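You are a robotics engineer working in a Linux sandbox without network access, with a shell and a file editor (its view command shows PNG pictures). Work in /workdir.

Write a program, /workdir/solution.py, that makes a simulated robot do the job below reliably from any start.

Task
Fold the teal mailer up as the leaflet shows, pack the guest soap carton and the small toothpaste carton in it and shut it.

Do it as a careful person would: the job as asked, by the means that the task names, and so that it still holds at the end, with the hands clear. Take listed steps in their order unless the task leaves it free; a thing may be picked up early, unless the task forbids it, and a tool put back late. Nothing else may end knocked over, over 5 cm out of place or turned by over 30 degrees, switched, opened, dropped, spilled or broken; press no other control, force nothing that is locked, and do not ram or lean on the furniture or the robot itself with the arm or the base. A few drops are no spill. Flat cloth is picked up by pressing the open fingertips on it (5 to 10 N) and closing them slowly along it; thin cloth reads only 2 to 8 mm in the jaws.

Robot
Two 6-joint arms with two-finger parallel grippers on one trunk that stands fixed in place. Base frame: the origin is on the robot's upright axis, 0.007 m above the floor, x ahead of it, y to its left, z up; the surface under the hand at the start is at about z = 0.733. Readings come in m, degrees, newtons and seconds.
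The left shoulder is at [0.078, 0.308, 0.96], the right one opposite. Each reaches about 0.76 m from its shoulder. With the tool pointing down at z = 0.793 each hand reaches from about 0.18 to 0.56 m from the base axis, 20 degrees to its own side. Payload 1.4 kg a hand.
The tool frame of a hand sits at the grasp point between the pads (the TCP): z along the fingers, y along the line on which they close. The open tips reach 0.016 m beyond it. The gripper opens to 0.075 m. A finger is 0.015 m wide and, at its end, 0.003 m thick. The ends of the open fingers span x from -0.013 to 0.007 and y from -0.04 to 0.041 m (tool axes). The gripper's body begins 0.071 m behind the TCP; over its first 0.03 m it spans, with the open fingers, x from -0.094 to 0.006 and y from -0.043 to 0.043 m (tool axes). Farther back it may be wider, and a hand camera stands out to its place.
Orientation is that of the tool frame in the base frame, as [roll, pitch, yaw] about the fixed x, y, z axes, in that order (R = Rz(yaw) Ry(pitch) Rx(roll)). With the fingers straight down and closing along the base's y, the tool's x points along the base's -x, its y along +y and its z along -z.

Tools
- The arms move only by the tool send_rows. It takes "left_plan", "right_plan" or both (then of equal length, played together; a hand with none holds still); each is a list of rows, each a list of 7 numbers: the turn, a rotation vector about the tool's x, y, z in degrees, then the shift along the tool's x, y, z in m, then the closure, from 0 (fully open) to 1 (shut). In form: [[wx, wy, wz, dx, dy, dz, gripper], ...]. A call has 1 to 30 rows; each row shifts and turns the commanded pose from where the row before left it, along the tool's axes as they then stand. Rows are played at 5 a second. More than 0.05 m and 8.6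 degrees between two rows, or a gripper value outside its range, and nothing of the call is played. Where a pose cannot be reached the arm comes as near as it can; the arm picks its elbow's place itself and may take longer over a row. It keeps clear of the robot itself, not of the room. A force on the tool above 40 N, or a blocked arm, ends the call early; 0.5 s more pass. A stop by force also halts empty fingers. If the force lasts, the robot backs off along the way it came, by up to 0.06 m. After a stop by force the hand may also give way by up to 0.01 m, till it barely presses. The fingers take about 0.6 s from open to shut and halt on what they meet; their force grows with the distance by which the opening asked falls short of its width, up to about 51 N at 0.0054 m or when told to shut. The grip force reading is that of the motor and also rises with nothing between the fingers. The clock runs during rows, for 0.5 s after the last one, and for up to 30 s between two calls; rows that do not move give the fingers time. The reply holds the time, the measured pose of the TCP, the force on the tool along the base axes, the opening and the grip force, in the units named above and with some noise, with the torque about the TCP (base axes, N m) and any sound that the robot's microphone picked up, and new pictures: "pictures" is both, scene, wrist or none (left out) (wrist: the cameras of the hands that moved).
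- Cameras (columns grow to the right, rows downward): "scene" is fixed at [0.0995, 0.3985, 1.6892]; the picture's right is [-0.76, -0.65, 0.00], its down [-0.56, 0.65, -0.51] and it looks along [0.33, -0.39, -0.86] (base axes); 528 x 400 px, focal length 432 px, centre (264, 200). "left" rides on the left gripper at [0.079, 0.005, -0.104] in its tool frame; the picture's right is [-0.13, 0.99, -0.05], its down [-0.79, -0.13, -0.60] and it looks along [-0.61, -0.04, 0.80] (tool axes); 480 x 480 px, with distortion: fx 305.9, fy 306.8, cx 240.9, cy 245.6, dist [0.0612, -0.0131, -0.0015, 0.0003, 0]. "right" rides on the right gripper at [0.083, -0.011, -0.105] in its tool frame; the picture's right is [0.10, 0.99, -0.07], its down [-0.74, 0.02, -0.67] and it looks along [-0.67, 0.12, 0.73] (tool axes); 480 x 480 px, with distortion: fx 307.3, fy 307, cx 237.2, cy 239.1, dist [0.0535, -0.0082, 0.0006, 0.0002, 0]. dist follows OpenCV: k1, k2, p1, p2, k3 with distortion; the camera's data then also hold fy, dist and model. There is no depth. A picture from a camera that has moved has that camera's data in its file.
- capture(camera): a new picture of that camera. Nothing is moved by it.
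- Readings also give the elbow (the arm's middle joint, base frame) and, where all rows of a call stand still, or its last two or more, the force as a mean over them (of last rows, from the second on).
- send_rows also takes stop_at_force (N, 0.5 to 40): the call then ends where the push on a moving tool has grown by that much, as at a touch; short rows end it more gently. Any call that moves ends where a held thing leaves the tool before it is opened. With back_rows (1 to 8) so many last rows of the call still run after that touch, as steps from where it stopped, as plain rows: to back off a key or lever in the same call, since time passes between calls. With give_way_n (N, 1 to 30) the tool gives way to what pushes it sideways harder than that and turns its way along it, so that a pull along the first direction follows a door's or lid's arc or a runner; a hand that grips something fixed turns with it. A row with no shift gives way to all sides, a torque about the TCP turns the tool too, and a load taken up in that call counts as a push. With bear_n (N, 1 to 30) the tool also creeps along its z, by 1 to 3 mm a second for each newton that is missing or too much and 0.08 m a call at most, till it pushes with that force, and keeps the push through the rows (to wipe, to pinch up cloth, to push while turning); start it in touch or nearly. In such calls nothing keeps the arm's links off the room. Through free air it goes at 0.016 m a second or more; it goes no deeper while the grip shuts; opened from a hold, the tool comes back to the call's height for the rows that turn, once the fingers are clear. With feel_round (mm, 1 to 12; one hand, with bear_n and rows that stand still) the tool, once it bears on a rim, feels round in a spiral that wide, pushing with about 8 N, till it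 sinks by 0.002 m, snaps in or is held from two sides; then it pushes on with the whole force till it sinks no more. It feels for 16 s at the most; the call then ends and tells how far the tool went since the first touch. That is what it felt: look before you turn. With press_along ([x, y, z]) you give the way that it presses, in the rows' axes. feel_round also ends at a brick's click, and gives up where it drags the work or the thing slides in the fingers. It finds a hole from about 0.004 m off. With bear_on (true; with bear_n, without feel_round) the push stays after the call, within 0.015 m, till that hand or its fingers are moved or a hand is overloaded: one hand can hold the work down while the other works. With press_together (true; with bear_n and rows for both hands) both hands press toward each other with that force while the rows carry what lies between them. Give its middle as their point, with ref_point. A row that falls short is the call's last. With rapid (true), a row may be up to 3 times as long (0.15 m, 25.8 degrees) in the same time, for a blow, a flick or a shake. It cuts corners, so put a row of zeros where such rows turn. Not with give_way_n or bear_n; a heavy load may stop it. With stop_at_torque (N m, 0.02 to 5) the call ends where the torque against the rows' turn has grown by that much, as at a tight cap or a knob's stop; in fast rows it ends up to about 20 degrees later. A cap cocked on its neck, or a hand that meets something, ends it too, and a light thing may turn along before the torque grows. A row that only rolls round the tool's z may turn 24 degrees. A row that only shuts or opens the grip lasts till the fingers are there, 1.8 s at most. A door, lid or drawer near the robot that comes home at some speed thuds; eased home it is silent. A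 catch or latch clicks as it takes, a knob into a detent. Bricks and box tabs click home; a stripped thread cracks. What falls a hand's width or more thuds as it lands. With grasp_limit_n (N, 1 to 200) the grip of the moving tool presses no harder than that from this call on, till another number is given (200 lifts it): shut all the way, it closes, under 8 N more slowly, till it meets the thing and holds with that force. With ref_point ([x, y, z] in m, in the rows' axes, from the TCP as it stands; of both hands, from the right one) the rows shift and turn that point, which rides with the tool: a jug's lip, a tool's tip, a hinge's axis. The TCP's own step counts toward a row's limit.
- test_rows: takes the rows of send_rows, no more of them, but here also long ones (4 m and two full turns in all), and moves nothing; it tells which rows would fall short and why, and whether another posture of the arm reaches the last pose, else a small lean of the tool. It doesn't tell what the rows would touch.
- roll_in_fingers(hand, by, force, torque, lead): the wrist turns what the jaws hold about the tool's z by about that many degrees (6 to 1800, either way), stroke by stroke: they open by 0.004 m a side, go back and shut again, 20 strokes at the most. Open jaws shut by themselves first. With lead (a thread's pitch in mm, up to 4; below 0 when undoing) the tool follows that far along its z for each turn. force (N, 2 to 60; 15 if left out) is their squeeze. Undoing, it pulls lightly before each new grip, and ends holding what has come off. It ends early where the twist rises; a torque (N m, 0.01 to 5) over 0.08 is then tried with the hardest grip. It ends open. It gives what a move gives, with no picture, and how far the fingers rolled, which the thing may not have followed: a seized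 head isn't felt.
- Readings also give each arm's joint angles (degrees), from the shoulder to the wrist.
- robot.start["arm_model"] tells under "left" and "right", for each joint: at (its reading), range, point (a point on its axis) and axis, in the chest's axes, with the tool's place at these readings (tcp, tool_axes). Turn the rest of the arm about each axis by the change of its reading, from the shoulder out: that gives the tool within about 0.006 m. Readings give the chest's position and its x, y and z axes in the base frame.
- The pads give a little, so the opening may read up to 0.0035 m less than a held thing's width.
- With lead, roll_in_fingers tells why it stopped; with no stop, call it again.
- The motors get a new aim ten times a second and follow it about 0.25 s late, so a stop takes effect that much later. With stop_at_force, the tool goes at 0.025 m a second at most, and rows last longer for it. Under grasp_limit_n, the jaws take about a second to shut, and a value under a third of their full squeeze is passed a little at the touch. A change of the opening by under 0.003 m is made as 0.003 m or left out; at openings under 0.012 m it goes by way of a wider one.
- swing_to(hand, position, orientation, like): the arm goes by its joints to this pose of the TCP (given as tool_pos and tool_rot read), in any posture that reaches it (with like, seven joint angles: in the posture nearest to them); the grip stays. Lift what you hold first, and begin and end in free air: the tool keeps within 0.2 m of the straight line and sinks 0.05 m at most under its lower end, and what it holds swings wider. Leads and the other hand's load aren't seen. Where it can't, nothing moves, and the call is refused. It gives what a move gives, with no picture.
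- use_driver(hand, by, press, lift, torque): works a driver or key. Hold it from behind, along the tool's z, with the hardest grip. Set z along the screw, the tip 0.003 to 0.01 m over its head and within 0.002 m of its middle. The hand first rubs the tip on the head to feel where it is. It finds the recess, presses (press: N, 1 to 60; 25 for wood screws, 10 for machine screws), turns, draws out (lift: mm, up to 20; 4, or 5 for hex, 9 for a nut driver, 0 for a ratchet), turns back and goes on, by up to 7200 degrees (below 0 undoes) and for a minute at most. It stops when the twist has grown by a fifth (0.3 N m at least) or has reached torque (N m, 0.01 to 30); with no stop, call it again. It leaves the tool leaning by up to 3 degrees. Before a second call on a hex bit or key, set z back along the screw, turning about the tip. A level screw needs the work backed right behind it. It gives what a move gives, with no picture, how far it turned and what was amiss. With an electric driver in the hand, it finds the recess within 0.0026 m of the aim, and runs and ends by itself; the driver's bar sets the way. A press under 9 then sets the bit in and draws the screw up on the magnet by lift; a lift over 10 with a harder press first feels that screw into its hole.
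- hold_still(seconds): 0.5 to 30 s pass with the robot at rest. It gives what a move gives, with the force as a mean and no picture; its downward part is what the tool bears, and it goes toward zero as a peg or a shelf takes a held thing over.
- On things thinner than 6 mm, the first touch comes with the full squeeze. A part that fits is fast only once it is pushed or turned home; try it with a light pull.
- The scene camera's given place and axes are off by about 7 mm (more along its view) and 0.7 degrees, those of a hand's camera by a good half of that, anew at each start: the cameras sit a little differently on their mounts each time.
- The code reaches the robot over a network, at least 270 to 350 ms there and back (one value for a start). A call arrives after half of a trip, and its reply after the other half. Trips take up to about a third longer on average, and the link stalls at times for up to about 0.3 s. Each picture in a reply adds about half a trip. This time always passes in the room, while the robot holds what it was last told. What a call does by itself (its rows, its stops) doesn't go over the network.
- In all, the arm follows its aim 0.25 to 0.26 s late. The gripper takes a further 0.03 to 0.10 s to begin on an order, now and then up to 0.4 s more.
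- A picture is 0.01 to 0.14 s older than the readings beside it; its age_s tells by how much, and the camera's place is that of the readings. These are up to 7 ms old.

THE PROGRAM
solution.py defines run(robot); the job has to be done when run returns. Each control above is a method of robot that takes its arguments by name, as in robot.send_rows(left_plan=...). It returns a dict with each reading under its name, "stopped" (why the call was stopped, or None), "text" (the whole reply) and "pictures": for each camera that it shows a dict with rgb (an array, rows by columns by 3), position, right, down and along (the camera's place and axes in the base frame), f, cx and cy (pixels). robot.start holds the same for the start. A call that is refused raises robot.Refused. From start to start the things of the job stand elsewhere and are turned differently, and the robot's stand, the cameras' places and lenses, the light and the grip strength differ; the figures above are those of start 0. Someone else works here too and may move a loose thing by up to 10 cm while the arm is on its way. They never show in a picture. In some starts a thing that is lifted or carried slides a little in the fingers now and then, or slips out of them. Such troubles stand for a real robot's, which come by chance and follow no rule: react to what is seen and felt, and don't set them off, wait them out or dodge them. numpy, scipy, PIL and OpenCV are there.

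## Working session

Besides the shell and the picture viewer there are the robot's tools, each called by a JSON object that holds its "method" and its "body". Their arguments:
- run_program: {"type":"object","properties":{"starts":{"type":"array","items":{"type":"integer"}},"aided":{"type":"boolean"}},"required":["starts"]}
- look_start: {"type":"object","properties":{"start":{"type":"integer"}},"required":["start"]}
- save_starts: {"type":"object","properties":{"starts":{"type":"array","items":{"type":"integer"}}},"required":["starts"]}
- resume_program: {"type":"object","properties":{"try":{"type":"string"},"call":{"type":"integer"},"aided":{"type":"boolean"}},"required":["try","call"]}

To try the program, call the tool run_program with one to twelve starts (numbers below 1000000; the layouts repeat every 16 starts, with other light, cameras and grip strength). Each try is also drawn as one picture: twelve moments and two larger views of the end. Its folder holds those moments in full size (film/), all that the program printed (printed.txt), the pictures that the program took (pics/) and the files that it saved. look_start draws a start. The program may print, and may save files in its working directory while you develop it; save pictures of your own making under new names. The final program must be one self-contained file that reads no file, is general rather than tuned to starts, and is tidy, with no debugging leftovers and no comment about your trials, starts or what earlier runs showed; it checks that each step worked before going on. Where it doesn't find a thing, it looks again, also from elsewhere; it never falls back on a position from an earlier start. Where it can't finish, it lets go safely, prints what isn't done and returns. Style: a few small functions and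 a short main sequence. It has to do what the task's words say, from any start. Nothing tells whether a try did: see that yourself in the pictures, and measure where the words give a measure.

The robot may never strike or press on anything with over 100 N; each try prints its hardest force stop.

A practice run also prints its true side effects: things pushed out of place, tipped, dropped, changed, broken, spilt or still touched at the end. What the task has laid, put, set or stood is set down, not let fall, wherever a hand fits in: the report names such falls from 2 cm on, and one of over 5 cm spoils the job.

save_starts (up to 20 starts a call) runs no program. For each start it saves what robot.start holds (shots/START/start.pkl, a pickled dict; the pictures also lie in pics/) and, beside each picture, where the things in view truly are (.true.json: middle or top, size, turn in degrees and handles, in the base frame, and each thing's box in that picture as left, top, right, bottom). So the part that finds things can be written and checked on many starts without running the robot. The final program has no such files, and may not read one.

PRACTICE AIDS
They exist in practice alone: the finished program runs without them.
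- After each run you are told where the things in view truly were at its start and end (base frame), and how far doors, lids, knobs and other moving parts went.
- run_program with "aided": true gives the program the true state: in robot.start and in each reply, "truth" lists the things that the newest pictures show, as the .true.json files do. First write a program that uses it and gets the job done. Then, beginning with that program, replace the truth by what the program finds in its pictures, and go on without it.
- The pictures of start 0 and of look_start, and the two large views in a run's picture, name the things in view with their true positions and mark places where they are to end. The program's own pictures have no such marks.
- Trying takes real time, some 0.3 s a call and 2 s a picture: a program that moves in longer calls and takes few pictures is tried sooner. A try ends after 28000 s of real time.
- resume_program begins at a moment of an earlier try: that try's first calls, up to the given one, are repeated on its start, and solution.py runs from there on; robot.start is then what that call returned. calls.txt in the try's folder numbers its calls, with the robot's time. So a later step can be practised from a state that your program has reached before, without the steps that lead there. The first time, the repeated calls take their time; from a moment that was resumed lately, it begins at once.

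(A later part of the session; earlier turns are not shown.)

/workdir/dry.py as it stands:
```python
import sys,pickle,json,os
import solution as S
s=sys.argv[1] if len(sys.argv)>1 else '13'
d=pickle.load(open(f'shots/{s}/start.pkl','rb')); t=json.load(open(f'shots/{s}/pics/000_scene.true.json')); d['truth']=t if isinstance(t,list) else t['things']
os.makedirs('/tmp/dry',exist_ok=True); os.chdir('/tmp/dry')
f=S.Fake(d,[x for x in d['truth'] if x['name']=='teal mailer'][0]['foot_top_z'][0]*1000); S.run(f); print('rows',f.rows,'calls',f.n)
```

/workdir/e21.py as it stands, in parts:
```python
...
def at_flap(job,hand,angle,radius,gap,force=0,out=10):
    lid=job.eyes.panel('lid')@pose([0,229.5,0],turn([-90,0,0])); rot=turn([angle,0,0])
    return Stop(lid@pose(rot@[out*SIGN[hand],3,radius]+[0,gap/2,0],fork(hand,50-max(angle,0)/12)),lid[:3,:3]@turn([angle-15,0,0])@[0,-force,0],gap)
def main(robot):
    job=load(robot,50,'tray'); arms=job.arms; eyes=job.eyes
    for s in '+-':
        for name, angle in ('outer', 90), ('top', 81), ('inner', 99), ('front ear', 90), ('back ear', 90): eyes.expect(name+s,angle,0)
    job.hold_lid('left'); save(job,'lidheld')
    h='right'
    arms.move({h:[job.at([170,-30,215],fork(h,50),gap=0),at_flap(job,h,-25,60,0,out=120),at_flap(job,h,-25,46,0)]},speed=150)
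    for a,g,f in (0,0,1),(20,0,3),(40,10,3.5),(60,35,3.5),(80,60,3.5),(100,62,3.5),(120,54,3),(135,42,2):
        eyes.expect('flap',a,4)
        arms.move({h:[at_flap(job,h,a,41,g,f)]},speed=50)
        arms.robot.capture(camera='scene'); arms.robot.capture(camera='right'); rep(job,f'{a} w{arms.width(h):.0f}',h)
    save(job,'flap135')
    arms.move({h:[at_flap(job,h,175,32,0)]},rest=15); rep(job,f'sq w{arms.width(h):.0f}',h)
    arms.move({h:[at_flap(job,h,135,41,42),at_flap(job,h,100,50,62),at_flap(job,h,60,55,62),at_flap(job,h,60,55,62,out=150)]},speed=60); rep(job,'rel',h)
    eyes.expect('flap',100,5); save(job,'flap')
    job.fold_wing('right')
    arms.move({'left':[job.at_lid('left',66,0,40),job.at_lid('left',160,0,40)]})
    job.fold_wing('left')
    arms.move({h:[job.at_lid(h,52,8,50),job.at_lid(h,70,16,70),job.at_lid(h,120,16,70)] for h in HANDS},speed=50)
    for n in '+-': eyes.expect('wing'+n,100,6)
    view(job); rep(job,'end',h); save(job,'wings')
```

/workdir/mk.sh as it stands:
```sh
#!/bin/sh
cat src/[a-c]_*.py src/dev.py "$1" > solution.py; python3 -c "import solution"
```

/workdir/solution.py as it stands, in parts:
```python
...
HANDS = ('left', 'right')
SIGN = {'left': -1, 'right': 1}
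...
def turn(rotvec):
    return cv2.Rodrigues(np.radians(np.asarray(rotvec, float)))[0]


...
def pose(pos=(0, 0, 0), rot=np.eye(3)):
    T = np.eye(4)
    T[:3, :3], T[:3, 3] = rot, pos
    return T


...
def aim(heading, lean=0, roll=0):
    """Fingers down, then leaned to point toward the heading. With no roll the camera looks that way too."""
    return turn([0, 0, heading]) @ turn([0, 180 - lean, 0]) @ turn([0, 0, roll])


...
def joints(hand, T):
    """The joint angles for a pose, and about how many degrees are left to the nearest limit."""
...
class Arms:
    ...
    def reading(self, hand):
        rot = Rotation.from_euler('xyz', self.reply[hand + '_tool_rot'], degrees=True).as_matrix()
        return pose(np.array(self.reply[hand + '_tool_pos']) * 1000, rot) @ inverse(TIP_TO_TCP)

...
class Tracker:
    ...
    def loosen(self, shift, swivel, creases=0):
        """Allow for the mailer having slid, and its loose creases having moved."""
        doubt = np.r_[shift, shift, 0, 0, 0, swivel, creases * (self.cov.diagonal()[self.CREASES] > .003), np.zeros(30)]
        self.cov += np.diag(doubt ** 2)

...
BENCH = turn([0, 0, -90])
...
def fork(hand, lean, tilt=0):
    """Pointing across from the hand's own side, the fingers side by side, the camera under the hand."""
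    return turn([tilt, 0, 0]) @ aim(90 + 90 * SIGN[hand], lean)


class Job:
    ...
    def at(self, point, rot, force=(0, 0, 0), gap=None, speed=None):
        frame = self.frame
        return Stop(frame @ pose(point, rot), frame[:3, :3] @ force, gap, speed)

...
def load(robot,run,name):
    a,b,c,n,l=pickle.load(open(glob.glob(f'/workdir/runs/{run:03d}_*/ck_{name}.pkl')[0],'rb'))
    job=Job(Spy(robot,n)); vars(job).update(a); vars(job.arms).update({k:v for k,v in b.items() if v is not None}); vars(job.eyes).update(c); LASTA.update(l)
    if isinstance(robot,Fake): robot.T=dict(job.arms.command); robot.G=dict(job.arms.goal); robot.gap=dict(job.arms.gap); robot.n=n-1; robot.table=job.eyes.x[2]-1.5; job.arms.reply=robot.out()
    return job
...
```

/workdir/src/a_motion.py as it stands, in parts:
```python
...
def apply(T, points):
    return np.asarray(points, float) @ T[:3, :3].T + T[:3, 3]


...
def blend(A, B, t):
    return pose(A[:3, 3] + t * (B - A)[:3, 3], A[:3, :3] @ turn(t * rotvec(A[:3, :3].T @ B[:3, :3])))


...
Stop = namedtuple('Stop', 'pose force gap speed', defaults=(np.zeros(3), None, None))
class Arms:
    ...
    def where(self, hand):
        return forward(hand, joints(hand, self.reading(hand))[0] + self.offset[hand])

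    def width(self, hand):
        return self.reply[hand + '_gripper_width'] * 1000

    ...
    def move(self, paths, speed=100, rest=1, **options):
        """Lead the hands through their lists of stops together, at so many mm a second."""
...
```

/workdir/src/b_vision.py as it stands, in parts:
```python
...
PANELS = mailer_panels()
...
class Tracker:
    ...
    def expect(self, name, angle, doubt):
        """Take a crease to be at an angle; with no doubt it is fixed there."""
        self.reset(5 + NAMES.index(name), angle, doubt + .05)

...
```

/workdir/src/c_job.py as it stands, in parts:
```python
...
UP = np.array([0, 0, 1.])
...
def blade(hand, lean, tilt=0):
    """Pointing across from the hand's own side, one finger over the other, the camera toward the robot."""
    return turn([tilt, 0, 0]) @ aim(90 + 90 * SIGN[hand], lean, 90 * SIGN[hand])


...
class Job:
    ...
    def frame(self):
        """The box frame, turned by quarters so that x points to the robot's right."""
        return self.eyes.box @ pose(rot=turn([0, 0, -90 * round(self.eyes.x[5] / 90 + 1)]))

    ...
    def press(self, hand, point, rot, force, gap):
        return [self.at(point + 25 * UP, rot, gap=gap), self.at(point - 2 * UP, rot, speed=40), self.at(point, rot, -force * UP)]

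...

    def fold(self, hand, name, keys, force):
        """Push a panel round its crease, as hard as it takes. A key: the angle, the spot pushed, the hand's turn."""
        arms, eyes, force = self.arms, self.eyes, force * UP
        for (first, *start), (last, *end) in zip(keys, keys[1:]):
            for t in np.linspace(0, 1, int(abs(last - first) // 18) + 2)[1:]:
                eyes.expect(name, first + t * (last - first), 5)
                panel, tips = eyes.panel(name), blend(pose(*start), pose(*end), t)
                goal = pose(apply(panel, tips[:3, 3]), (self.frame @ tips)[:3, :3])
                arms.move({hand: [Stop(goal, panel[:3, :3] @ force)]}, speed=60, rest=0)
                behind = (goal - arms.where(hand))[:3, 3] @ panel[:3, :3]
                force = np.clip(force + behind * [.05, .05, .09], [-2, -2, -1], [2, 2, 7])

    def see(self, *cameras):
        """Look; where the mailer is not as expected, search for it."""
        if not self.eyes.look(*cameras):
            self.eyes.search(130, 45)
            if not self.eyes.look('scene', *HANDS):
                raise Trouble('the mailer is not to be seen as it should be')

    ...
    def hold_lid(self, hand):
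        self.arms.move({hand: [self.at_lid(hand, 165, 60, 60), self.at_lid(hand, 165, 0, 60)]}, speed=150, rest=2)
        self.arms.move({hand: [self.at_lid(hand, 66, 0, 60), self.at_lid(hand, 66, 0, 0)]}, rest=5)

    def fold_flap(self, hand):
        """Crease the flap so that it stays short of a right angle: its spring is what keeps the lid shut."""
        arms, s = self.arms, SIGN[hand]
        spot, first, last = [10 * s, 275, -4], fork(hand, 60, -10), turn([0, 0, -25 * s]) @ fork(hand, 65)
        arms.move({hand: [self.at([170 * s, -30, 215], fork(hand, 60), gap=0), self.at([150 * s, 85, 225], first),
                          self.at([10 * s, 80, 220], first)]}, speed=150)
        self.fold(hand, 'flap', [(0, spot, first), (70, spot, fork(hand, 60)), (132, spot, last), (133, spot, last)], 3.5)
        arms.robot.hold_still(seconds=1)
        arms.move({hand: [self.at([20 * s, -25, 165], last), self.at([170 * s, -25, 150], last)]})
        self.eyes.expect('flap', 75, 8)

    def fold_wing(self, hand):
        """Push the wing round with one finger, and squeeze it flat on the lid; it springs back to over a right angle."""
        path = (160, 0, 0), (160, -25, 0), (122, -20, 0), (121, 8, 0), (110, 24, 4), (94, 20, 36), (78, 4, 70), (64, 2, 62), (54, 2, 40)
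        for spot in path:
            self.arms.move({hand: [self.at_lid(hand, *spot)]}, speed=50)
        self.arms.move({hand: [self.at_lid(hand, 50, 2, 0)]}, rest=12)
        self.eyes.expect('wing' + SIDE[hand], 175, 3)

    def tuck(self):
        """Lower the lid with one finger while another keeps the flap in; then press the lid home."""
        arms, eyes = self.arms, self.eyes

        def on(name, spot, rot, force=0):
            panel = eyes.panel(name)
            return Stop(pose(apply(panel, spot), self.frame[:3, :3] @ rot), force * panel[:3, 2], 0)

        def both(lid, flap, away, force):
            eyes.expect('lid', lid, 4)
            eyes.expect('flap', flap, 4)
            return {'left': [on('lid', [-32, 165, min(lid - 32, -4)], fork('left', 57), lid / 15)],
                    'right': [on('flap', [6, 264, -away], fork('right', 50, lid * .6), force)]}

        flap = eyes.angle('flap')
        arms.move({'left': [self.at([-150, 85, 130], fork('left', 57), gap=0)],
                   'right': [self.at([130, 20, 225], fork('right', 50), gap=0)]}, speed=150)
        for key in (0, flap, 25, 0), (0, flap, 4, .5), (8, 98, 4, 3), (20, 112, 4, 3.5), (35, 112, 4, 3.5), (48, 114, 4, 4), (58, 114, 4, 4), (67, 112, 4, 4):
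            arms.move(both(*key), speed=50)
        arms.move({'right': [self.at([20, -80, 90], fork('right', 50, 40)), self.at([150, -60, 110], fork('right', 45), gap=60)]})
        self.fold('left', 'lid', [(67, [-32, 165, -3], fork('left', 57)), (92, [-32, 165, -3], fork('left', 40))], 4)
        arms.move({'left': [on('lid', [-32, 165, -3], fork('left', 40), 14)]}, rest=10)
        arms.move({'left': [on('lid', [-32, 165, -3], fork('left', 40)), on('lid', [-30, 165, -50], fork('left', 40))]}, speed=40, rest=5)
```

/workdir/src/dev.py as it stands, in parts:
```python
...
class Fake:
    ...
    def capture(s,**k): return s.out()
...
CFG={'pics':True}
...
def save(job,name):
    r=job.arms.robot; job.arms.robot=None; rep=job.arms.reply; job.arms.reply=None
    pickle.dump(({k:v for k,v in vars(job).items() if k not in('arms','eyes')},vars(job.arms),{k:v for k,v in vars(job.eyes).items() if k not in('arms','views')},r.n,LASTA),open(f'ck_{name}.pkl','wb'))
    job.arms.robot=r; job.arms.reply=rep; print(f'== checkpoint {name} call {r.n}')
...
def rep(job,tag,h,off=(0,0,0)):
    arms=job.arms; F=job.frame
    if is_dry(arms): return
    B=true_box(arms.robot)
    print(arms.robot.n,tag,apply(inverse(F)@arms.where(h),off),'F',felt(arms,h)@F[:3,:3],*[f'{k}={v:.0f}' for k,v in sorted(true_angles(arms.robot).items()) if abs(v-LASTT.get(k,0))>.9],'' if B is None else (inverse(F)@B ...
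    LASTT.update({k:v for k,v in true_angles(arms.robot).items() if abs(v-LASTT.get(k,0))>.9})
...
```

View /workdir/v/a.png

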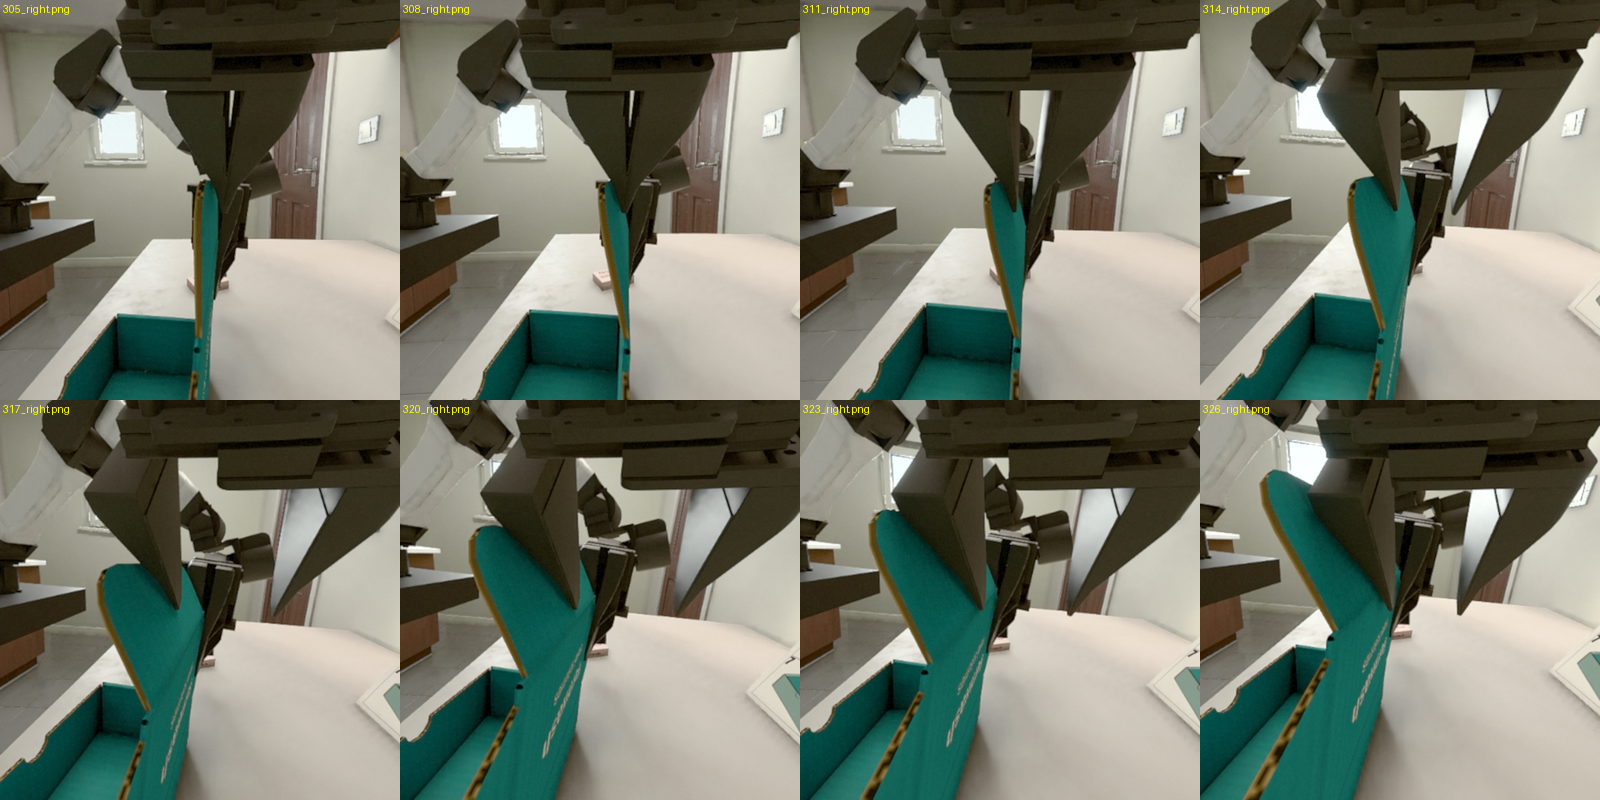

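```bash
cd /workdir && cat > t12.py <<'EOF'
from solution import *
for X in (380,410,436):
  box=pose([X,0,737],BENCH)
  for flip in (0,180):
    for lean in (60,75,90,105):
        out=[]
        for a in (0,35,70,105,140,160):
            F=box@pose([0,56.6,173],turn([a,0,0]))
            T=F@pose([52,0,22],fork('right',lean)@turn([0,0,flip])); q,r=joints('right',T); out.append(f'{r:4.0f}')
            if a in(0,140): out.append(str(q.round().astype(int)[3:]))
        print(X,flip,lean,*out)
EOF
python3 t12.py
```

```text
380 0 60   32 [ 32 -56 -59]   41   17  -38  -57 [-145  -43 -113]  -60
380 0 75   17 [  8 -71 -49]   25   13  -28  -46 [-134  -63 -116]  -51
380 0 90    8 [-68 -80   0]    9    1   -8  -22 [ -97  -79 -140]  -42
380 0 105  -52 [-140  -73   58]  -77  -73    1  -11 [ 31 -79 129]   -9
380 180 60    8 [ 27 -58 110]   13   20  -23  -51 [-139  -52   76]  -61
380 180 75   -4 [  0 -73 122]    7   20  -10  -34 [-122  -68   71]  -46
380 180 90  -62 [ -85  -80 -180]  -27    7    7    8 [-76 -80  40]    8
380 180 105  -52 [-140  -71 -131]  -63  -99  -14   10 [ 41 -78 -42]   14
410 0 60   31 [ 37 -57 -61]   42   21  -31  -51 [-139  -45 -112]  -55
410 0 75   17 [ 13 -71 -52]   23   17  -21  -41 [-129  -64 -115]  -46
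410 0 90    7 [-64 -81   0]    8    6   -2  -22 [ -91  -80 -140]  -42
410 0 105  -48 [-136  -73   60] -111  -77   -9   -7 [ 40 -79 125]   -6
410 180 60   10 [ 32 -59 108]   14   22  -17  -45 [-133  -52   77]  -56
410 180 75   -2 [  7 -73 120]    8   20   -5  -29 [-117  -68   72]  -41
410 180 90  -62 [ -79  -81 -180]  -27    7    7    7 [-71 -81  40]    7
410 180 105  -47 [-135  -71 -128]  -58 -115  -39    9 [ 50 -79 -45]   13
436 0 60   31 [ 42 -57 -62]   41   24  -26  -47 [-135  -46 -111]  -50
436 0 75   16 [ 18 -72 -53]   23   21  -16  -36 [-124  -65 -114]  -41
436 0 90    7 [-61 -81   0]    7    8    3  -22 [ -86  -80 -140]  -42
436 0 105  -44 [-132  -73   62] -115  -81  -18   -5 [ 48 -78 123]   -4
436 180 60   11 [ 36 -59 107]   14   22  -12  -40 [-128  -53   77]  -51
436 180 75   -0 [ 12 -73 118]    9   21   -0  -25 [-113  -69   72]  -37
436 180 90  -62 [ -74  -81 -180]  -27    6    6    6 [-66 -82  40]    6
436 180 105  -43 [-131  -72 -127]  -52 -113  -42    9 [ 60 -79 -48]   13
```

```bash
cd /workdir && python3 - <<'EOF'
import re
s=open('src/c_job.py').read()
a=s.index("    def fold(self"); b=s.index("    def see(self")
s=s[:a]+'''    def fold(self, hand, name, keys, force, limit=8):
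        """Push a panel round its crease, as hard as it takes. A key: the angle, the spot pushed, the hand's turn."""
        arms, eyes, crease = self.arms, self.eyes, PANELS[name]
        angles, poses = [key[0] for key in keys], [pose(*key[1:]) for key in keys]
        angle = angles[0]
        for _ in range(30):
            target = min(angle + 17, angles[-1])
            index, share = divmod(np.interp(target, angles, range(len(keys))) * .9999, 1)
            tips = blend(poses[int(index)], poses[int(index) + 1], share)
            eyes.expect(name, target, 5)
            panel = eyes.panel(name)
            goal = pose(apply(panel, tips[:3, 3]), (self.frame @ tips)[:3, :3])
            arms.move({hand: [Stop(goal, force * panel[:3, 2])]}, speed=60, rest=0)
            behind = (goal - arms.where(hand))[:3, 3] @ panel[:3, 2]
            angle = target - np.degrees(behind / np.linalg.norm(np.cross(tips[:3, 3] - crease.hinge, crease.axis)))
            force = max(force + .08 * behind, 0)
            if angle > angles[-1] - 5 or force > limit:
                break
        eyes.expect(name, angle, 5)

'''+s[b:]
open('src/c_job.py','w').write(s)
e=open('e21.py').read()
a=e.index("    for a,g,f in"); b=e.index("    save(job,'flap135')")
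e=e[:a]+'''    CFG['rep']=('fold',)
    job.fold(h,'flap',[(0,[10,273,-3],fork(h,50)),(85,[10,270,-3],fork(h,43))],4)
    f=np.linalg.norm(arms.force[h])
    for a,g,k in (85,62,1),(105,62,1),(122,54,.8),(137,42,.5):
        eyes.expect('flap',a,4)
        arms.move({h:[at_flap(job,h,a,41,g,f*k)]},speed=40)
        arms.robot.capture(camera='right'); arms.robot.capture(camera='scene'); rep(job,f'{a} w{arms.width(h):.0f}',h)
'''+e[b:]
e=e.replace("job.hold_lid('left'); save","job.hold_lid('left'); arms.robot.capture(camera='scene'); save")
open('e21.py','w').write(e)
EOF
./mk.sh e21.py && python3 dry.py 12
```

```text
== checkpoint lidheld call 251
== checkpoint flap135 call 266
  !! call 267 main r fing/lid  -5 @16; r fing/flap  -5 @16
== checkpoint flap call 268
  !! call 274 fold_wing r fing/wing+  -2 @2
  !! call 277 fold_wing r body/wing+  -1 @2
  !! call 278 fold_wing r fing/wing+  -2 @12; r fing/lid  -2 @0
  !! call 285 fold_wing l fing/wing-  -2 @2
  !! call 288 fold_wing l body/wing-  -1 @2
  !! call 289 fold_wing l fing/wing-  -2 @12; l fing/lid  -2 @12
== checkpoint wings call 291
rows 235 calls 291
```

{"method": "resume_program", "body": {"try": "050_start12", "call": 248, "aided": true}}

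```text
start 12: the program ran to its end; ended at 568 s after 52 calls; force stops 0; side effects: none; picture: runs/053_start12/film.png
truly, at the start (base frame, m): teal mailer middle [0.437, -0.099, 0.737], turned -102.0 degrees; guest soap carton middle [0.53, 0.239, 0.745], turned 87.0 degrees; teal mailer inside top [0.441, -0.099, 0.738], turned -102.0 degrees; small toothpaste carton middle [0.558, -0.36, 0.745], turned -51.0 degrees; teal mailer right inner wall middle [0.397, -0.289, 0.737], turned to 0.0 degrees (shut 90.0, open 0.0); teal mailer right wall top middle [0.404, -0.255, 0.737], turned to 0.0 degrees (shut 90.0, open 0.0); teal mailer right outer wall middle [0.411, -0.221, 0.737], turned to -0.0 degrees (shut 90.0, open 0.0); teal mailer right front ear middle [0.328, -0.193, 0.737], turned to -0.0 degrees (shut 90.0, open 0.0); teal mailer left inner wall middle [0.477, 0.091, 0.737], turned to 0.0 degrees (shut 90.0, open 0.0)
truly, at the end (base frame, m): teal mailer middle [0.443, 0.004, 0.737], turned -101.0 degrees; guest soap carton middle [0.487, 0.284, 0.745], turned 27.0 degrees; teal mailer inside top [0.447, 0.004, 0.738], turned -101.0 degrees; small toothpaste carton middle [0.558, -0.36, 0.745], turned -51.0 degrees; teal mailer left wall top middle [0.46, 0.093, 0.801], turned to 79.7 degrees (shut 90.0, open 0.0); teal mailer left front ear middle [0.428, 0.099, 0.768], turned to 89.5 degrees (shut 90.0, open 0.0); teal mailer right wall top middle [0.426, -0.084, 0.801], turned to 81.9 degrees (shut 90.0, open 0.0); teal mailer left outer wall middle [0.461, 0.096, 0.769], turned to 89.6 degrees (shut 90.0, open 0.0); teal mailer left lid wing middle [0.493, 0.075, 0.856], turned to 97.0 degrees (shut 90.0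, open 0.0); teal mailer left inner wall middle [0.459, 0.089, 0.77], turned to 99.5 degrees (shut 90.0, open 0.0); teal mailer right lid wing middle [0.464, -0.078, 0.856], turned to 103.6 degrees (shut 90.0, open 0.0); teal mailer right outer wall middle [0.426, -0.088, 0.769], turned to 89.6 degrees (shut 90.0, open 0.0); teal mailer right inner wall middle [0.427, -0.081, 0.77], turned to 97.4 degrees (shut 90.0, open 0.0); teal mailer right back ear middle [0.458, -0.09, 0.768], turned to 89.5 degrees (shut 90.0, open 0.0); teal mailer left back ear middle [0.491, 0.087, 0.768], turned to 89.5 degrees (shut 90.0, open 0.0); teal mailer front wall middle [0.387, 0.015, 0.768], turned to 88.1 degrees (shut 90.0, open 0.0)
truly, parts that move: teal mailer right inner wall turns from 90 (shut) to 0 (open) degrees: 0 at the start, 0 to 97.5 on the way, 97.4 at the end; teal mailer right wall top turns from 90 (shut) to 0 (open) degrees: 0 at the start, 0 to 81.9 on the way, 81.9 at the end; teal mailer right outer wall turns from 90 (shut) to 0 (open) degrees: -0 at the start, -0 to 89.6 on the way, 89.6 at the end; teal mailer right front ear turns from 90 (shut) to 0 (open) degrees: -0 at the start, -0 to 89.5 on the way, 89.5 at the end; teal mailer left inner wall turns from 90 (shut) to 0 (open) degrees: 0 at the start, 0 to 101.1 on the way, 99.5 at the end; teal mailer left wall top turns from 90 (shut) to 0 (open) degrees: 78.1 at the start, 78.1 to 79.7 on the way, 79.7 at the end; teal mailer left front ear turns from 90 (shut) to 0 (open) degrees: 89.5 at the start, 89.5 to 89.5 on the way, 89.5 at the end; teal mailer right lid wing turns from 90 (shut) to 0 (open) degrees: -1.4 at the start, -1.4 to 172 on the way, 103.6 at the end
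== checkpoint lidheld call 251
253 fold r w0 [ 13.9  51.8 204.8] F [-0.6 -2.9 -0.1] back=88 bearL=90 fearL=90 flap=18 front=88 innerL=100 lid=-1 outerL=90 topL=79 topR=82 wingR=-1 [17  0  0]
254 fold r w0 [ 14.4  47.8 202.6] F [-1.1 -3.1 -2.7] flap=23 [17  0  0]
255 fold r w0 [ 14.4  46.9 201.3] F [-1.3 -3.3 -3.4] flap=25 [17  0  0]
256 fold r w0 [ 14.4  46.6 200.2] F [-1.2 -3.7 -4.4] flap=26 [17  0  0]
257 fold r w0 [ 14.4  45.6 198.6] F [-0.9 -4.1 -4.9] [17  0  0]
258 fold r w0 [ 14.1  46.1 195.5] F [-0.2 -4.9 -4.3] flap=28 [17  0  0]
259 fold r w0 [ 13.8  46.6 192.8] F [-0.1 -4.9 -5.3] [17  0  0]
260 fold r w0 [ 13.7  47.5 189.9] F [ 0.  -4.9 -5.6] flap=30 [17  0  0]
263 85 w61 [ 13.9  78.7 183. ] F [-1.7 -4.4 -8.4] back=89 bearR=90 flap=27 innerR=97 lid=-2 [17 -3  0]
266 105 w61 [ 13.9  82.5 175.9] F [-1.7 -2.2 -9.9] flap=30 [17 -3  0]
269 122 w54 [ 14.   86.2 158.9] F [-0.6 -2.  -5.2] flap=35 [17 -4  0]
272 137 w41 [ 13.9  84.7 151.5] F [-0.6 -1.6 -3.3] [17 -4  0]
== checkpoint flap135 call 272
273 sq w0 [ 12.2  76.3 142.8] F [-0.3 -2.4  0.8] flap=26 [18 -5  1]
274 rel [150.9  53.3 200.3] F [-0.2  0.1  0. ] flap=16 wingL=1 [16 -5  2]
== checkpoint flap call 274
[300] look s105/151 l129/175 r96/110 [438  17 -99] err[-6 12  0] flap=103/nan topR=81/82 bearR=90/90 wingR=100/104 fearL=90/90 wingL=99/97
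300 end [211.7 -43.3 119.5] F [ 1.  -1.1  2.5] outerR=90 wingL=97 wingR=104 [11  8  0]
== checkpoint wings call 300
```

```bash
cd /workdir && cat > t12.py <<'EOF'
from solution import *
for X,yaw in (385,-90),(436,-90),(385,-85),(385,-100):
    box=pose([X,0,737],turn([0,0,yaw]))
    for lean in (70,76,80,84):
        out=[]
        for a in (0,35,70,80,90,100):
            F=box@pose([0,56.6,173],turn([a,0,0]))
            T=F@pose([52,0,24],fork('right',lean)); q,r=joints('right',T); out.append(f'{r:4.0f}')
            if a in(0,90): out.append(str(q.round().astype(int)[3:]))
        print(X,yaw,lean,*out)
EOF
python3 t12.py
python3 - <<'EOF'
e=open('e21.py').read()
a=e.index("    arms.move({h:[job.at([170,-30,215]"); b=e.index("    save(job,'flap135')")
e=e[:a]+'''    def pinch(angle,out,gap):
        return Stop(eyes.panel('lid')@pose([0,229.5,0],turn([angle-90,0,0]))@pose([out,0,26],fork(h,80)),gap=gap)
    arms.move({h:[job.at([170,-10,190],fork(h,60),gap=50),pinch(0,130,50)]},speed=150)
    arms.move({h:[pinch(0,52,50),pinch(0,52,0)]},rest=5)
    for a in 15,30,45,60,75,88:
        eyes.expect('flap',a,4); arms.move({h:[pinch(a,52,0)]},rest=8 if a>80 else 1); rep(job,f'{a} w{arms.width(h):.0f} {(joints(h,arms.command[h])[0]-joints(h,arms.reading(h))[0])[3:]}',h)
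    eyes.expect('flap',50,4); arms.move({h:[pinch(68,52,0),pinch(50,52,0),pinch(50,52,30),pinch(50,105,30)]}); rep(job,'rel',h); save(job,'bent')
    arms.move({h:[at_flap(job,h,25,58,62,out=95),at_flap(job,h,25,46,62)]})
    for a,g,f in (45,62,1),(65,62,4),(85,62,4),(105,62,4),(122,54,3),(137,42,2):
        eyes.expect('flap',a,4)
        arms.move({h:[at_flap(job,h,a,41,g,f)]},speed=40)
        arms.robot.capture(camera='right'); arms.robot.capture(camera='scene'); rep(job,f'{a} w{arms.width(h):.0f}',h)
'''+e[b:]
e=e.replace("job=load(robot,50,'tray')","job=load(robot,53,'lidheld')").replace("    job.hold_lid('left'); arms.robot.capture(camera='scene'); save(job,'lidheld')\n","")
open('e21.py','w').write(e)
EOF
./mk.sh e21.py && python3 dry.py 12
```

```text
385 -90 70   22 [ 19 -66 -55]   30   15   -0  -15 [-103  -50  -90]  -26
385 -90 76   16 [  7 -72 -48]   23   13    0  -12 [-100  -59  -90]  -22
385 -90 80   13 [ -6 -75 -41]   19   11    0  -10 [-98 -65 -90]  -19
385 -90 84   10 [-25 -78 -29]   14    9    0   -8 [-96 -70 -90]  -15
436 -90 70   21 [ 29 -67 -58]   29   22    8   -5 [-93 -53 -90]  -16
436 -90 76   16 [ 16 -72 -52]   22   21    9   -2 [-90 -62 -90]  -12
436 -90 80   12 [  4 -76 -45]   17   19    9   -0 [-88 -67 -90]   -9
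436 -90 84    9 [-15 -79 -32]   13   15    9    2 [-86 -72 -90]   -5
385 -85 70   20 [ 34 -68 -66]   25   20    4  -11 [-99 -57 -90]  -24
385 -85 76   14 [ 25 -74 -62]   18   19    5   -8 [-96 -66 -90]  -19
385 -85 80   10 [ 15 -78 -56]   14   16    5   -6 [-94 -71 -90]  -16
385 -85 84    6 [ -2 -82 -45]    9   11    5   -4 [-92 -77 -90]  -12
385 -100 70   29 [ -2 -59 -38]   31    8   -7  -21 [-109  -34  -90]  -32
385 -100 76   24 [-18 -64 -30]   30    4   -8  -19 [-107  -44  -90]  -28
385 -100 80   22 [-31 -66 -24]   30    2   -8  -17 [-105  -50  -90]  -25
385 -100 84   20 [-46 -68 -15]   26   -0   -8  -15 [-103  -56  -90]  -21
  !! call 253 main r fing/flap  -1 @4
  !! call 259 main rreach [ 13.  40. 139. -88. -62. -87.] -2 @3
== checkpoint bent call 260
== checkpoint flap135 call 279
  !! call 280 main r fing/lid  -5 @16; r fing/flap  -5 @16
== checkpoint flap call 281
  !! call 287 fold_wing r fing/wing+  -2 @2
  !! call 290 fold_wing r body/wing+  -1 @2
  !! call 291 fold_wing r fing/wing+  -2 @12; r fing/lid  -2 @12
  !! call 298 fold_wing l fing/wing-  -2 @2
  !! call 301 fold_wing l body/wing-  -1 @2
  !! call 302 fold_wing l fing/wing-  -2 @12; l fing/lid  -2 @12
== checkpoint wings call 304
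rows 285 calls 304
```

```bash
cd /workdir && sed -i 's/for a in 15,30,45,60,75,88:/for a in 12,24,36,48,62,78:/; s/rest=8 if a>80/rest=8 if a>70/' e21.py && sed -i "s/eyes.expect('flap',50,4); arms.move({h:\[pinch(68,52,0),pinch(50,52,0),pinch(50,52,30),pinch(50,105,30)\]})/eyes.expect('flap',45,4); arms.move({h:[pinch(62,52,0),pinch(45,52,0),pinch(45,52,30),pinch(45,105,30)]})/" e21.py && ./mk.sh e21.py && python3 dry.py 12 | head -5
```

```text
  !! call 253 main r fing/flap  -1 @4
== checkpoint bent call 260
== checkpoint flap135 call 279
  !! call 280 main r fing/lid  -5 @16; r fing/flap  -5 @16
== checkpoint flap call 281
```

{"method": "resume_program", "body": {"try": "053_start12", "call": 251, "aided": true}}

```text
start 12: the program ran to its end; ended at 588 s after 56 calls; force stops 0; side effects: none; picture: runs/054_start12/film.png
truly, at the start (base frame, m): teal mailer middle [0.437, -0.099, 0.737], turned -102.0 degrees; guest soap carton middle [0.53, 0.239, 0.745], turned 87.0 degrees; teal mailer inside top [0.441, -0.099, 0.738], turned -102.0 degrees; small toothpaste carton middle [0.558, -0.36, 0.745], turned -51.0 degrees; teal mailer right inner wall middle [0.397, -0.289, 0.737], turned to 0.0 degrees (shut 90.0, open 0.0); teal mailer right wall top middle [0.404, -0.255, 0.737], turned to 0.0 degrees (shut 90.0, open 0.0); teal mailer right outer wall middle [0.411, -0.221, 0.737], turned to -0.0 degrees (shut 90.0, open 0.0); teal mailer right front ear middle [0.328, -0.193, 0.737], turned to -0.0 degrees (shut 90.0, open 0.0); teal mailer left inner wall middle [0.477, 0.091, 0.737], turned to 0.0 degrees (shut 90.0, open 0.0)
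truly, at the end (base frame, m): teal mailer middle [0.447, -0.005, 0.737], turned -97.0 degrees; guest soap carton middle [0.487, 0.284, 0.745], turned 27.0 degrees; teal mailer inside top [0.451, -0.006, 0.738], turned -97.0 degrees; small toothpaste carton middle [0.558, -0.36, 0.745], turned -51.0 degrees; teal mailer left wall top middle [0.457, 0.084, 0.801], turned to 79.7 degrees (shut 90.0, open 0.0); teal mailer left front ear middle [0.425, 0.088, 0.768], turned to 89.5 degrees (shut 90.0, open 0.0); teal mailer right wall top middle [0.436, -0.095, 0.801], turned to 81.9 degrees (shut 90.0, open 0.0); teal mailer right front ear middle [0.404, -0.091, 0.768], turned to 89.5 degrees (shut 90.0, open 0.0); teal mailer left outer wall middle [0.458, 0.088, 0.769], turned to 89.6 degrees (shut 90.0, open 0.0); teal mailer left lid wing middle [0.493, 0.069, 0.856], turned to 97.3 degrees (shut 90.0, open 0.0); teal mailer left inner wall middle [0.457, 0.081, 0.77], turned to 99.5 degrees (shut 90.0, open 0.0); teal mailer right lid wing middle [0.475, -0.086, 0.856], turned to 103.6 degrees (shut 90.0, open 0.0); teal mailer right outer wall middle [0.436, -0.098, 0.769], turned to 89.6 degrees (shut 90.0, open 0.0); teal mailer right inner wall middle [0.437, -0.091, 0.77], turned to 97.4 degrees (shut 90.0, open 0.0); teal mailer left back ear middle [0.49, 0.08, 0.768], turned to 89.5 degrees (shut 90.0, open 0.0); teal mailer right back ear middle [0.468, -0.099, 0.768], turned to 89.5 degrees (shut 90.0, open 0.0)
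truly, parts that move: teal mailer right inner wall turns from 90 (shut) to 0 (open) degrees: 0 at the start, 0 to 97.5 on the way, 97.4 at the end; teal mailer right wall top turns from 90 (shut) to 0 (open) degrees: 0 at the start, 0 to 81.9 on the way, 81.9 at the end; teal mailer right outer wall turns from 90 (shut) to 0 (open) degrees: -0 at the start, -0 to 89.6 on the way, 89.6 at the end; teal mailer right front ear turns from 90 (shut) to 0 (open) degrees: -0 at the start, -0 to 89.5 on the way, 89.5 at the end; teal mailer left inner wall turns from 90 (shut) to 0 (open) degrees: 0 at the start, 0 to 101.1 on the way, 99.5 at the end; teal mailer left wall top turns from 90 (shut) to 0 (open) degrees: 78.1 at the start, 78.1 to 79.7 on the way, 79.7 at the end; teal mailer left front ear turns from 90 (shut) to 0 (open) degrees: 89.5 at the start, 89.5 to 89.5 on the way, 89.5 at the end; teal mailer right lid wing turns from 90 (shut) to 0 (open) degrees: -1.4 at the start, -1.4 to 172 on the way, 103.6 at the end
254 12 w2 [-2.2  0.6 -1.1] [ 51.1  60.1 194. ] F [0.1 0.7 1.4] back=88 bearL=90 fearL=90 flap=10 front=88 innerL=100 lid=-1 outerL=90 topL=79 topR=82 wingR=-1 [15  2  1]
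255 24 w2 [-3.1  0.6 -0.8] [ 52.1  55.5 193. ] F [-0.4  0.9  1.9] flap=21 [16  5  0]
256 36 w2 [-2.1  0.3 -1.1] [ 52.2  52.2 191.5] F [ 0.3 -0.   1.5] flap=34 [16  6  0]
257 48 w2 [-2.   0.1 -1.2] [ 51.9  48.9 187.6] F [ 1.  -0.7  1.7] bearR=90 flap=46 [16  6  0]
258 62 w2 [-1.   0.1 -0.8] [ 51.8  46.1 183.1] F [ 1.3 -1.3  0.7] flap=61 [16  6  0]
259 78 w2 [-0.7 -0.3 -0.7] [ 51.8  43.1 177.6] F [ 1.8 -1.9  0.4] flap=77 [16  6  0]
260 rel [103.3  50.  193.3] F [ 1.2 -0.8  0.2] flap=41 [15  6  0]
== checkpoint bent call 260
264 45 w63 [  6.9  72.3 201.7] F [ 0.2 -0.6 -0.7] flap=50 innerR=97 [15  6  0]
267 65 w63 [  6.8  55.7 187.3] F [ 0.4 -1.6 -2.5] flap=78 [15  6  0]
270 85 w63 [  6.7  54.1 176. ] F [ 0.2 -0.9 -3.6] flap=95 [15  6  0]
273 105 w63 [  7.   56.3 163.2] F [ 0.5 -0.2 -3.2] flap=113 [15  6  0]
276 122 w54 [  6.3  51.  149.3] F [ 0.5  1.4 -1.7] flap=128 [15  6  0]
279 137 w43 [  6.4  51.9 145.9] F [ 0.2  1.6 -1.6] flap=137 [15  6  1]
== checkpoint flap135 call 279
280 sq w10 [  4.9  57.2 143.7] F [ 1.2  0.  -0. ] flap=165 lid=0 [14 10  0]
281 rel [150.4  51.8 199.2] F [ 0.3 -0.   0.8] flap=95 lid=-1 [14  8  0]
== checkpoint flap call 281
[307] look s136/168 l125/163 r117/131 [441   9 -95] err[-6 14  0] flap=101/nan topR=81/82 bearR=90/90 wingR=101/104 fearL=90/90 wingL=98/97
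307 end [202.5 -62.2 122.7] F [-1.   0.5 -1.7] fearR=90 outerR=90 wingL=97 wingR=104 [14  7  0]
== checkpoint wings call 307
```

```bash
cd /workdir
python3 - <<'EOF'
s=open('src/c_job.py').read()
s=s.replace("def fold(self, hand, name, keys, force, limit=8):","def fold(self, hand, name, keys, force, limit=8, aside=0):")
s=s.replace("goal = pose(apply(panel, tips[:3, 3]), (self.frame @ tips)[:3, :3])\n            arms.move({hand: [Stop(goal, force * panel","goal = pose(apply(panel, tips[:3, 3]), (self.frame @ tips)[:3, :3]) @ pose([0, aside, 0])\n            arms.move({hand: [Stop(goal, force * panel")
a=s.index("    def fold_flap(self"); b=s.index("    def fold_wing(self")
s=s[:a]+'''    def at_flap(self, angle):
        """A frame on the flap's crease: like the box's, but for the flap's turn."""
        return self.eyes.panel('lid') @ pose(PANELS['flap'].hinge, turn([angle - 90, 0, 0]))

    def break_flap(self, hand):
        """Take the flap in the jaws and roll it over the crease's first stiffness."""
        def stop(angle, out, gap):
            return Stop(self.at_flap(angle) @ pose([out * SIGN[hand], 0, 26], fork(hand, 80)), gap=gap)

        self.arms.move({hand: [self.at([170 * SIGN[hand], -10, 190], fork(hand, 60), gap=50), stop(0, 130, 50)]}, speed=150)
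        self.arms.move({hand: [stop(0, 52, 50), stop(0, 52, 0)]}, rest=5)
        self.arms.move({hand: [stop(angle, 52, 0) for angle in (18, 36, 54, 72)]}, rest=5)
        self.arms.move({hand: [stop(58, 52, 0), stop(42, 52, 0), stop(42, 52, 30), stop(42, 105, 30)]})

    def fold_flap(self, hand):
        """Push the flap down with one finger, and squeeze it on the lid; it springs back to a right angle."""
        def stop(angle, radius, gap, force=0, out=10):
            flap, lid = self.at_flap(angle), self.at_flap(0)[:3, :3]
            middle = apply(flap, [out * SIGN[hand], 3, radius]) + lid[:, 1] * gap / 2
            return Stop(pose(middle, lid @ fork(hand, 50 - angle / 12)), -force * self.at_flap(angle - 15)[:3, 1], gap)

        self.arms.move({hand: [stop(25, 58, 62, out=95), stop(25, 46, 62)]})
        self.arms.move({hand: [stop(45, 41, 62, 1), stop(65, 41, 62, 3), stop(85, 41, 62, 3), stop(105, 41, 62, 3),
                               stop(122, 41, 54, 2), stop(137, 41, 42, 2)]}, speed=30)
        self.arms.move({hand: [stop(175, 32, 0)]}, rest=15)
        self.arms.move({hand: [stop(135, 41, 42), stop(100, 50, 62), stop(60, 55, 62), stop(60, 55, 62, out=150)]}, speed=60)
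        self.eyes.expect('flap', 96, 4)

'''+s[b:]
a=s.index("    def tuck(self")
s=s[:a]+'''    def tuck(self):
        """Lower the lid with one finger of the open jaws, while the other leads the flap in behind the front wall."""
        arms, eyes = self.arms, self.eyes

        def stop(angle, tilt, gap, force):
            eyes.expect('lid', angle, 4)
            rot = self.frame[:3, :3] @ fork('right', 38, tilt)
            return Stop(pose(apply(eyes.panel('lid'), [8, 182, -2]), rot) @ pose([0, gap / 2, 0]), self.frame[:3, :3] @ force, gap)

        hold = self.press('left', np.array([-84, -25, 64]), blade('left', 58, 20), 12, 0)
        arms.move({'left': hold, 'right': [self.at([130, 40, 200], fork('right', 45), gap=72),
                                           self.at([8, 40, 200], fork('right', 45))]})
        arms.move({'right': [self.at([8, 40, 150], fork('right', 45))]})
        self.fold('right', 'lid', [(0, [8, 203, -2], fork('right', 45)), (50, [8, 182, -2], fork('right', 38, 8))], 1.5, aside=36)
        for key in (50, 8, 50, [0, 0, -1]), (55, 13, 50, [0, .5, -1]), (61, 19, 50, [0, 1, -1]), (67, 25, 50, [0, 1, -1]), (72, 20, 70, -UP):
            arms.move({'right': [stop(*key)]}, speed=30, rest=2)
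        arms.move({'left': [hold[1], hold[0], self.at([-190, -60, 120], aim(35, 35), gap=60)]})
        for key in (80, 12, 72, -3 * UP), (90, 5, 72, -5 * UP), (92, 5, 72, -10 * UP), (92, 5, 72, -16 * UP), (90, 5, 72, 0 * UP):
            arms.move({'right': [stop(*key)]}, speed=30, rest=4)
        arms.move({'right': [self.at([8, -45, 130], fork('right', 38))]}, speed=40, rest=5)
'''
open('src/c_job.py','w').write(s)
EOF
cat > e22.py <<'EOF'
def view(job):
    job.arms.move({h:[job.at([190*s,-60,120],aim(90+55*s,35),gap=60)] for h,s in SIGN.items()},speed=150,rest=2); job.eyes.loosen(6,3,3); job.see('scene',*HANDS)
def main(robot):
    job=load(robot,54,'wings'); arms=job.arms; eyes=job.eyes
    CFG['rep']=('fold','tuck'); CFG['shoot']=('tuck',)
    job.tuck(); eyes.expect('flap',90,0); eyes.expect('lid',88,5); arms.robot.hold_still(seconds=10); view(job); save(job,'shut')
EOF
./mk.sh e22.py && python3 dry.py 12; python3 -c "
from solution import *
print(fork('right',38))"
```

```text
== checkpoint shut call 353
rows 144 calls 353
[[ 0.8 -0.  -0.6]
 [-0.  -1.   0. ]
 [-0.6  0.  -0.8]]
```

{"method": "resume_program", "body": {"try": "054_start12", "call": 307, "aided": true}}

```text
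start 12: the program ran to its end; ended at 668 s after 60 calls; force stops 0; side effects: gift box lid is still touched; gift box flap is still touched; gift box hangs over the edge; picture: runs/055_start12/film.png
truly, at the start (base frame, m): teal mailer middle [0.437, -0.099, 0.737], turned -102.0 degrees; guest soap carton middle [0.53, 0.239, 0.745], turned 87.0 degrees; teal mailer inside top [0.441, -0.099, 0.738], turned -102.0 degrees; small toothpaste carton middle [0.558, -0.36, 0.745], turned -51.0 degrees; teal mailer right inner wall middle [0.397, -0.289, 0.737], turned to 0.0 degrees (shut 90.0, open 0.0); teal mailer right wall top middle [0.404, -0.255, 0.737], turned to 0.0 degrees (shut 90.0, open 0.0); teal mailer right outer wall middle [0.411, -0.221, 0.737], turned to -0.0 degrees (shut 90.0, open 0.0); teal mailer right front ear middle [0.328, -0.193, 0.737], turned to -0.0 degrees (shut 90.0, open 0.0); teal mailer left inner wall middle [0.477, 0.091, 0.737], turned to 0.0 degrees (shut 90.0, open 0.0)
truly, at the end (base frame, m): teal mailer middle [0.345, -0.147, 0.751], turned -130.0 degrees; guest soap carton middle [0.487, 0.284, 0.745], turned 27.0 degrees; teal mailer inside top [0.348, -0.15, 0.752], turned -130.0 degrees; small toothpaste carton middle [0.558, -0.36, 0.745], turned -51.0 degrees; teal mailer tuck flap middle [0.373, -0.171, 0.901], turned to 99.3 degrees (shut 90.0, open 0.0); teal mailer lid middle [0.396, -0.191, 0.853], turned to 18.9 degrees (shut 90.0, open 0.0); teal mailer right lid wing middle [0.329, -0.235, 0.852], turned to 103.1 degrees (shut 90.0, open 0.0); teal mailer right wall top middle [0.299, -0.227, 0.813], turned to 82.0 degrees (shut 90.0, open 0.0); teal mailer left lid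 wing middle [0.43, -0.116, 0.851], turned to 96.9 degrees (shut 90.0, open 0.0); teal mailer back wall middle [0.393, -0.188, 0.767], turned to 89.6 degrees (shut 90.0, open 0.0); teal mailer right inner wall middle [0.295, -0.219, 0.783], turned to 97.3 degrees (shut 90.0, open 0.0); teal mailer front wall middle [0.309, -0.117, 0.796], turned to 89.8 degrees (shut 90.0, open 0.0); teal mailer right outer wall middle [0.29, -0.224, 0.782], turned to 89.6 degrees (shut 90.0, open 0.0); teal mailer left wall top middle [0.415, -0.089, 0.813], turned to 86.7 degrees (shut 90.0, open 0.0); teal mailer left inner wall middle [0.407, -0.087, 0.783], turned to 92.6 degrees (shut 90.0, open 0.0); teal mailer left outer wall middle [0.411, -0.081, 0.782], turned to 89.6 degrees (shut 90.0, open 0.0)
truly, parts that move: teal mailer right inner wall turns from 90 (shut) to 0 (open) degrees: 0 at the start, 0 to 97.5 on the way, 97.3 at the end; teal mailer right wall top turns from 90 (shut) to 0 (open) degrees: 0 at the start, 0 to 82 on the way, 82 at the end; teal mailer right outer wall turns from 90 (shut) to 0 (open) degrees: -0 at the start, -0 to 89.6 on the way, 89.6 at the end; teal mailer right front ear turns from 90 (shut) to 0 (open) degrees: -0 at the start, -0 to 89.5 on the way, 89.5 at the end; teal mailer left inner wall turns from 90 (shut) to 0 (open) degrees: 0 at the start, 0 to 101.1 on the way, 92.6 at the end; teal mailer left wall top turns from 90 (shut) to 0 (open) degrees: 78.1 at the start, 78.1 to 86.8 on the way, 86.7 at the end; teal mailer left front ear turns from 90 (shut) to 0 (open) degrees: 89.5 at the start, 89.5 to 89.5 on the way, 89.5 at the end; teal mailer right lid wing turns from 90 (shut) to 0 (open) degrees: -1.4 at the start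, -1.4 to 172 on the way, 103.1 at the end
   [308] TEXT ['heard: click, click']
310 tuck r w70 [  3.1  39.1 197.7] F [0.6 0.2 1. ] back=89 bearL=90 fearL=90 flap=95 front=89 innerL=99 outerL=90 topL=80 topR=82 wingL=97 wingR=104 [14  7  0]
313 tuck r w70 [  6.   35.9 147.5] F [-0.1  0.7  0.9] bearR=90 flap=100 innerR=97 [14  7  0]
314 fold r w70 [ 12.2   4.9 131.7] F [-0.7 -1.4  0.2] back=91 flap=95 lid=8 outerR=90 [16  3  0]
315 fold r w71 [  9.1  -4.7 120. ] F [-0.2 -2.4  0.1] innerL=98 lid=11 topL=82 [17 -3  0]
316 fold r w71 [  6.4  -6.2 113.1] F [-0.8 -2.6 -2. ] lid=14 [17 -4  0]
317 fold r w71 [  5.8  -7.4 108.9] F [-0.6 -3.5 -2.7] lid=15 [17 -4  0]
318 fold r w71 [  6.3  -9.  107.5] F [-0.2 -4.5 -2.7] [17 -5  0]
319 fold r w71 [  6.9 -10.2 106.6] F [ 0.5 -5.7 -2.2] [17 -5  0]
320 fold r w71 [  6.9 -10.9 106.2] F [ 0.4 -6.1 -2.9] lid=16 [17 -5  0]
321 fold r w71 [  7.  -11.4 105.9] F [ 0.4 -6.6 -3.4] [17 -5  0]
322 fold r w71 [  7.1 -13.  105.2] F [ 0.5 -7.1 -3.7] lid=18 [17 -5  0]
325 tuck r w53 [  9.6   2.7 110.6] F [-2.1 -0.6 -3. ] flap=112 innerL=93 lid=6 topL=87 [ 15 -15   0]
328 tuck r w53 [  8.2  -1.9 108.4] F [-2.4 -0.  -3.2] lid=12 [ 15 -15   0]
331 tuck r w53 [  8.6  -0.7 105.5] F [-5.   2.2 -6.8] flap=115 lid=16 [ 15 -15   0]
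334 tuck r w53 [  8.9  -4.1 101.7] F [ -8.7   6.8 -12.6] lid=22 [ 15 -16   0]
337 tuck r w71 [  3.1  -5.4 102.2] F [-5.3  1.1 -8.3] flap=106 lid=16 [ 16 -15   0]
340 tuck l w60 [-188.2  -61.3  120. ] F [-0.7 -0.5  1.2] flap=105 lid=17 [ 12 -13   0]
343 tuck r w71 [ -5.7  -6.5 103.3] F [-2.4 -0.9 -7.8] lid=19 [ 10 -10   2]
346 tuck r w71 [ -5.5   6.7 101.5] F [-2.6 -2.8 -8.9] lid=32 [10 -7 16]
349 tuck r w71 [-6.3 10.8 94.1] F [ 0.3 -4.9 -9.8] back=89 lid=46 [11 -6 24]
352 tuck r w71 [-4.6 10.7 88.4] F [  1.   -5.1 -13.7] back=86 lid=49 [11 -6 24]
355 tuck r w71 [ -7.4  -0.2 101.2] F [-1.5 -2.5 -4.9] back=89 fearR=90 flap=99 lid=43 [ 16 -16  21]
358 tuck r w70 [  9.3 -43.1 125.1] F [ 0.3 -0.4  0.6] flap=93 lid=18 [ 25 -48   3]
[363] look FAILED s0/95 l0/154 r1/137 [441   9 -95] err[ 96 156 -14] lid=88/19 flap=90/99 topL=81/87 innerL=99/93
[367] look FAILED s3/38 l8/105 r6/103 [ 351 -121 -125] err[  6  26 -14] lid=88/19 flap=90/99 topL=81/87 innerL=99/93
EXC Trouble('the mailer is not to be seen as it should be') [('main', 991), ('view', 987), ('see', 633)]
```

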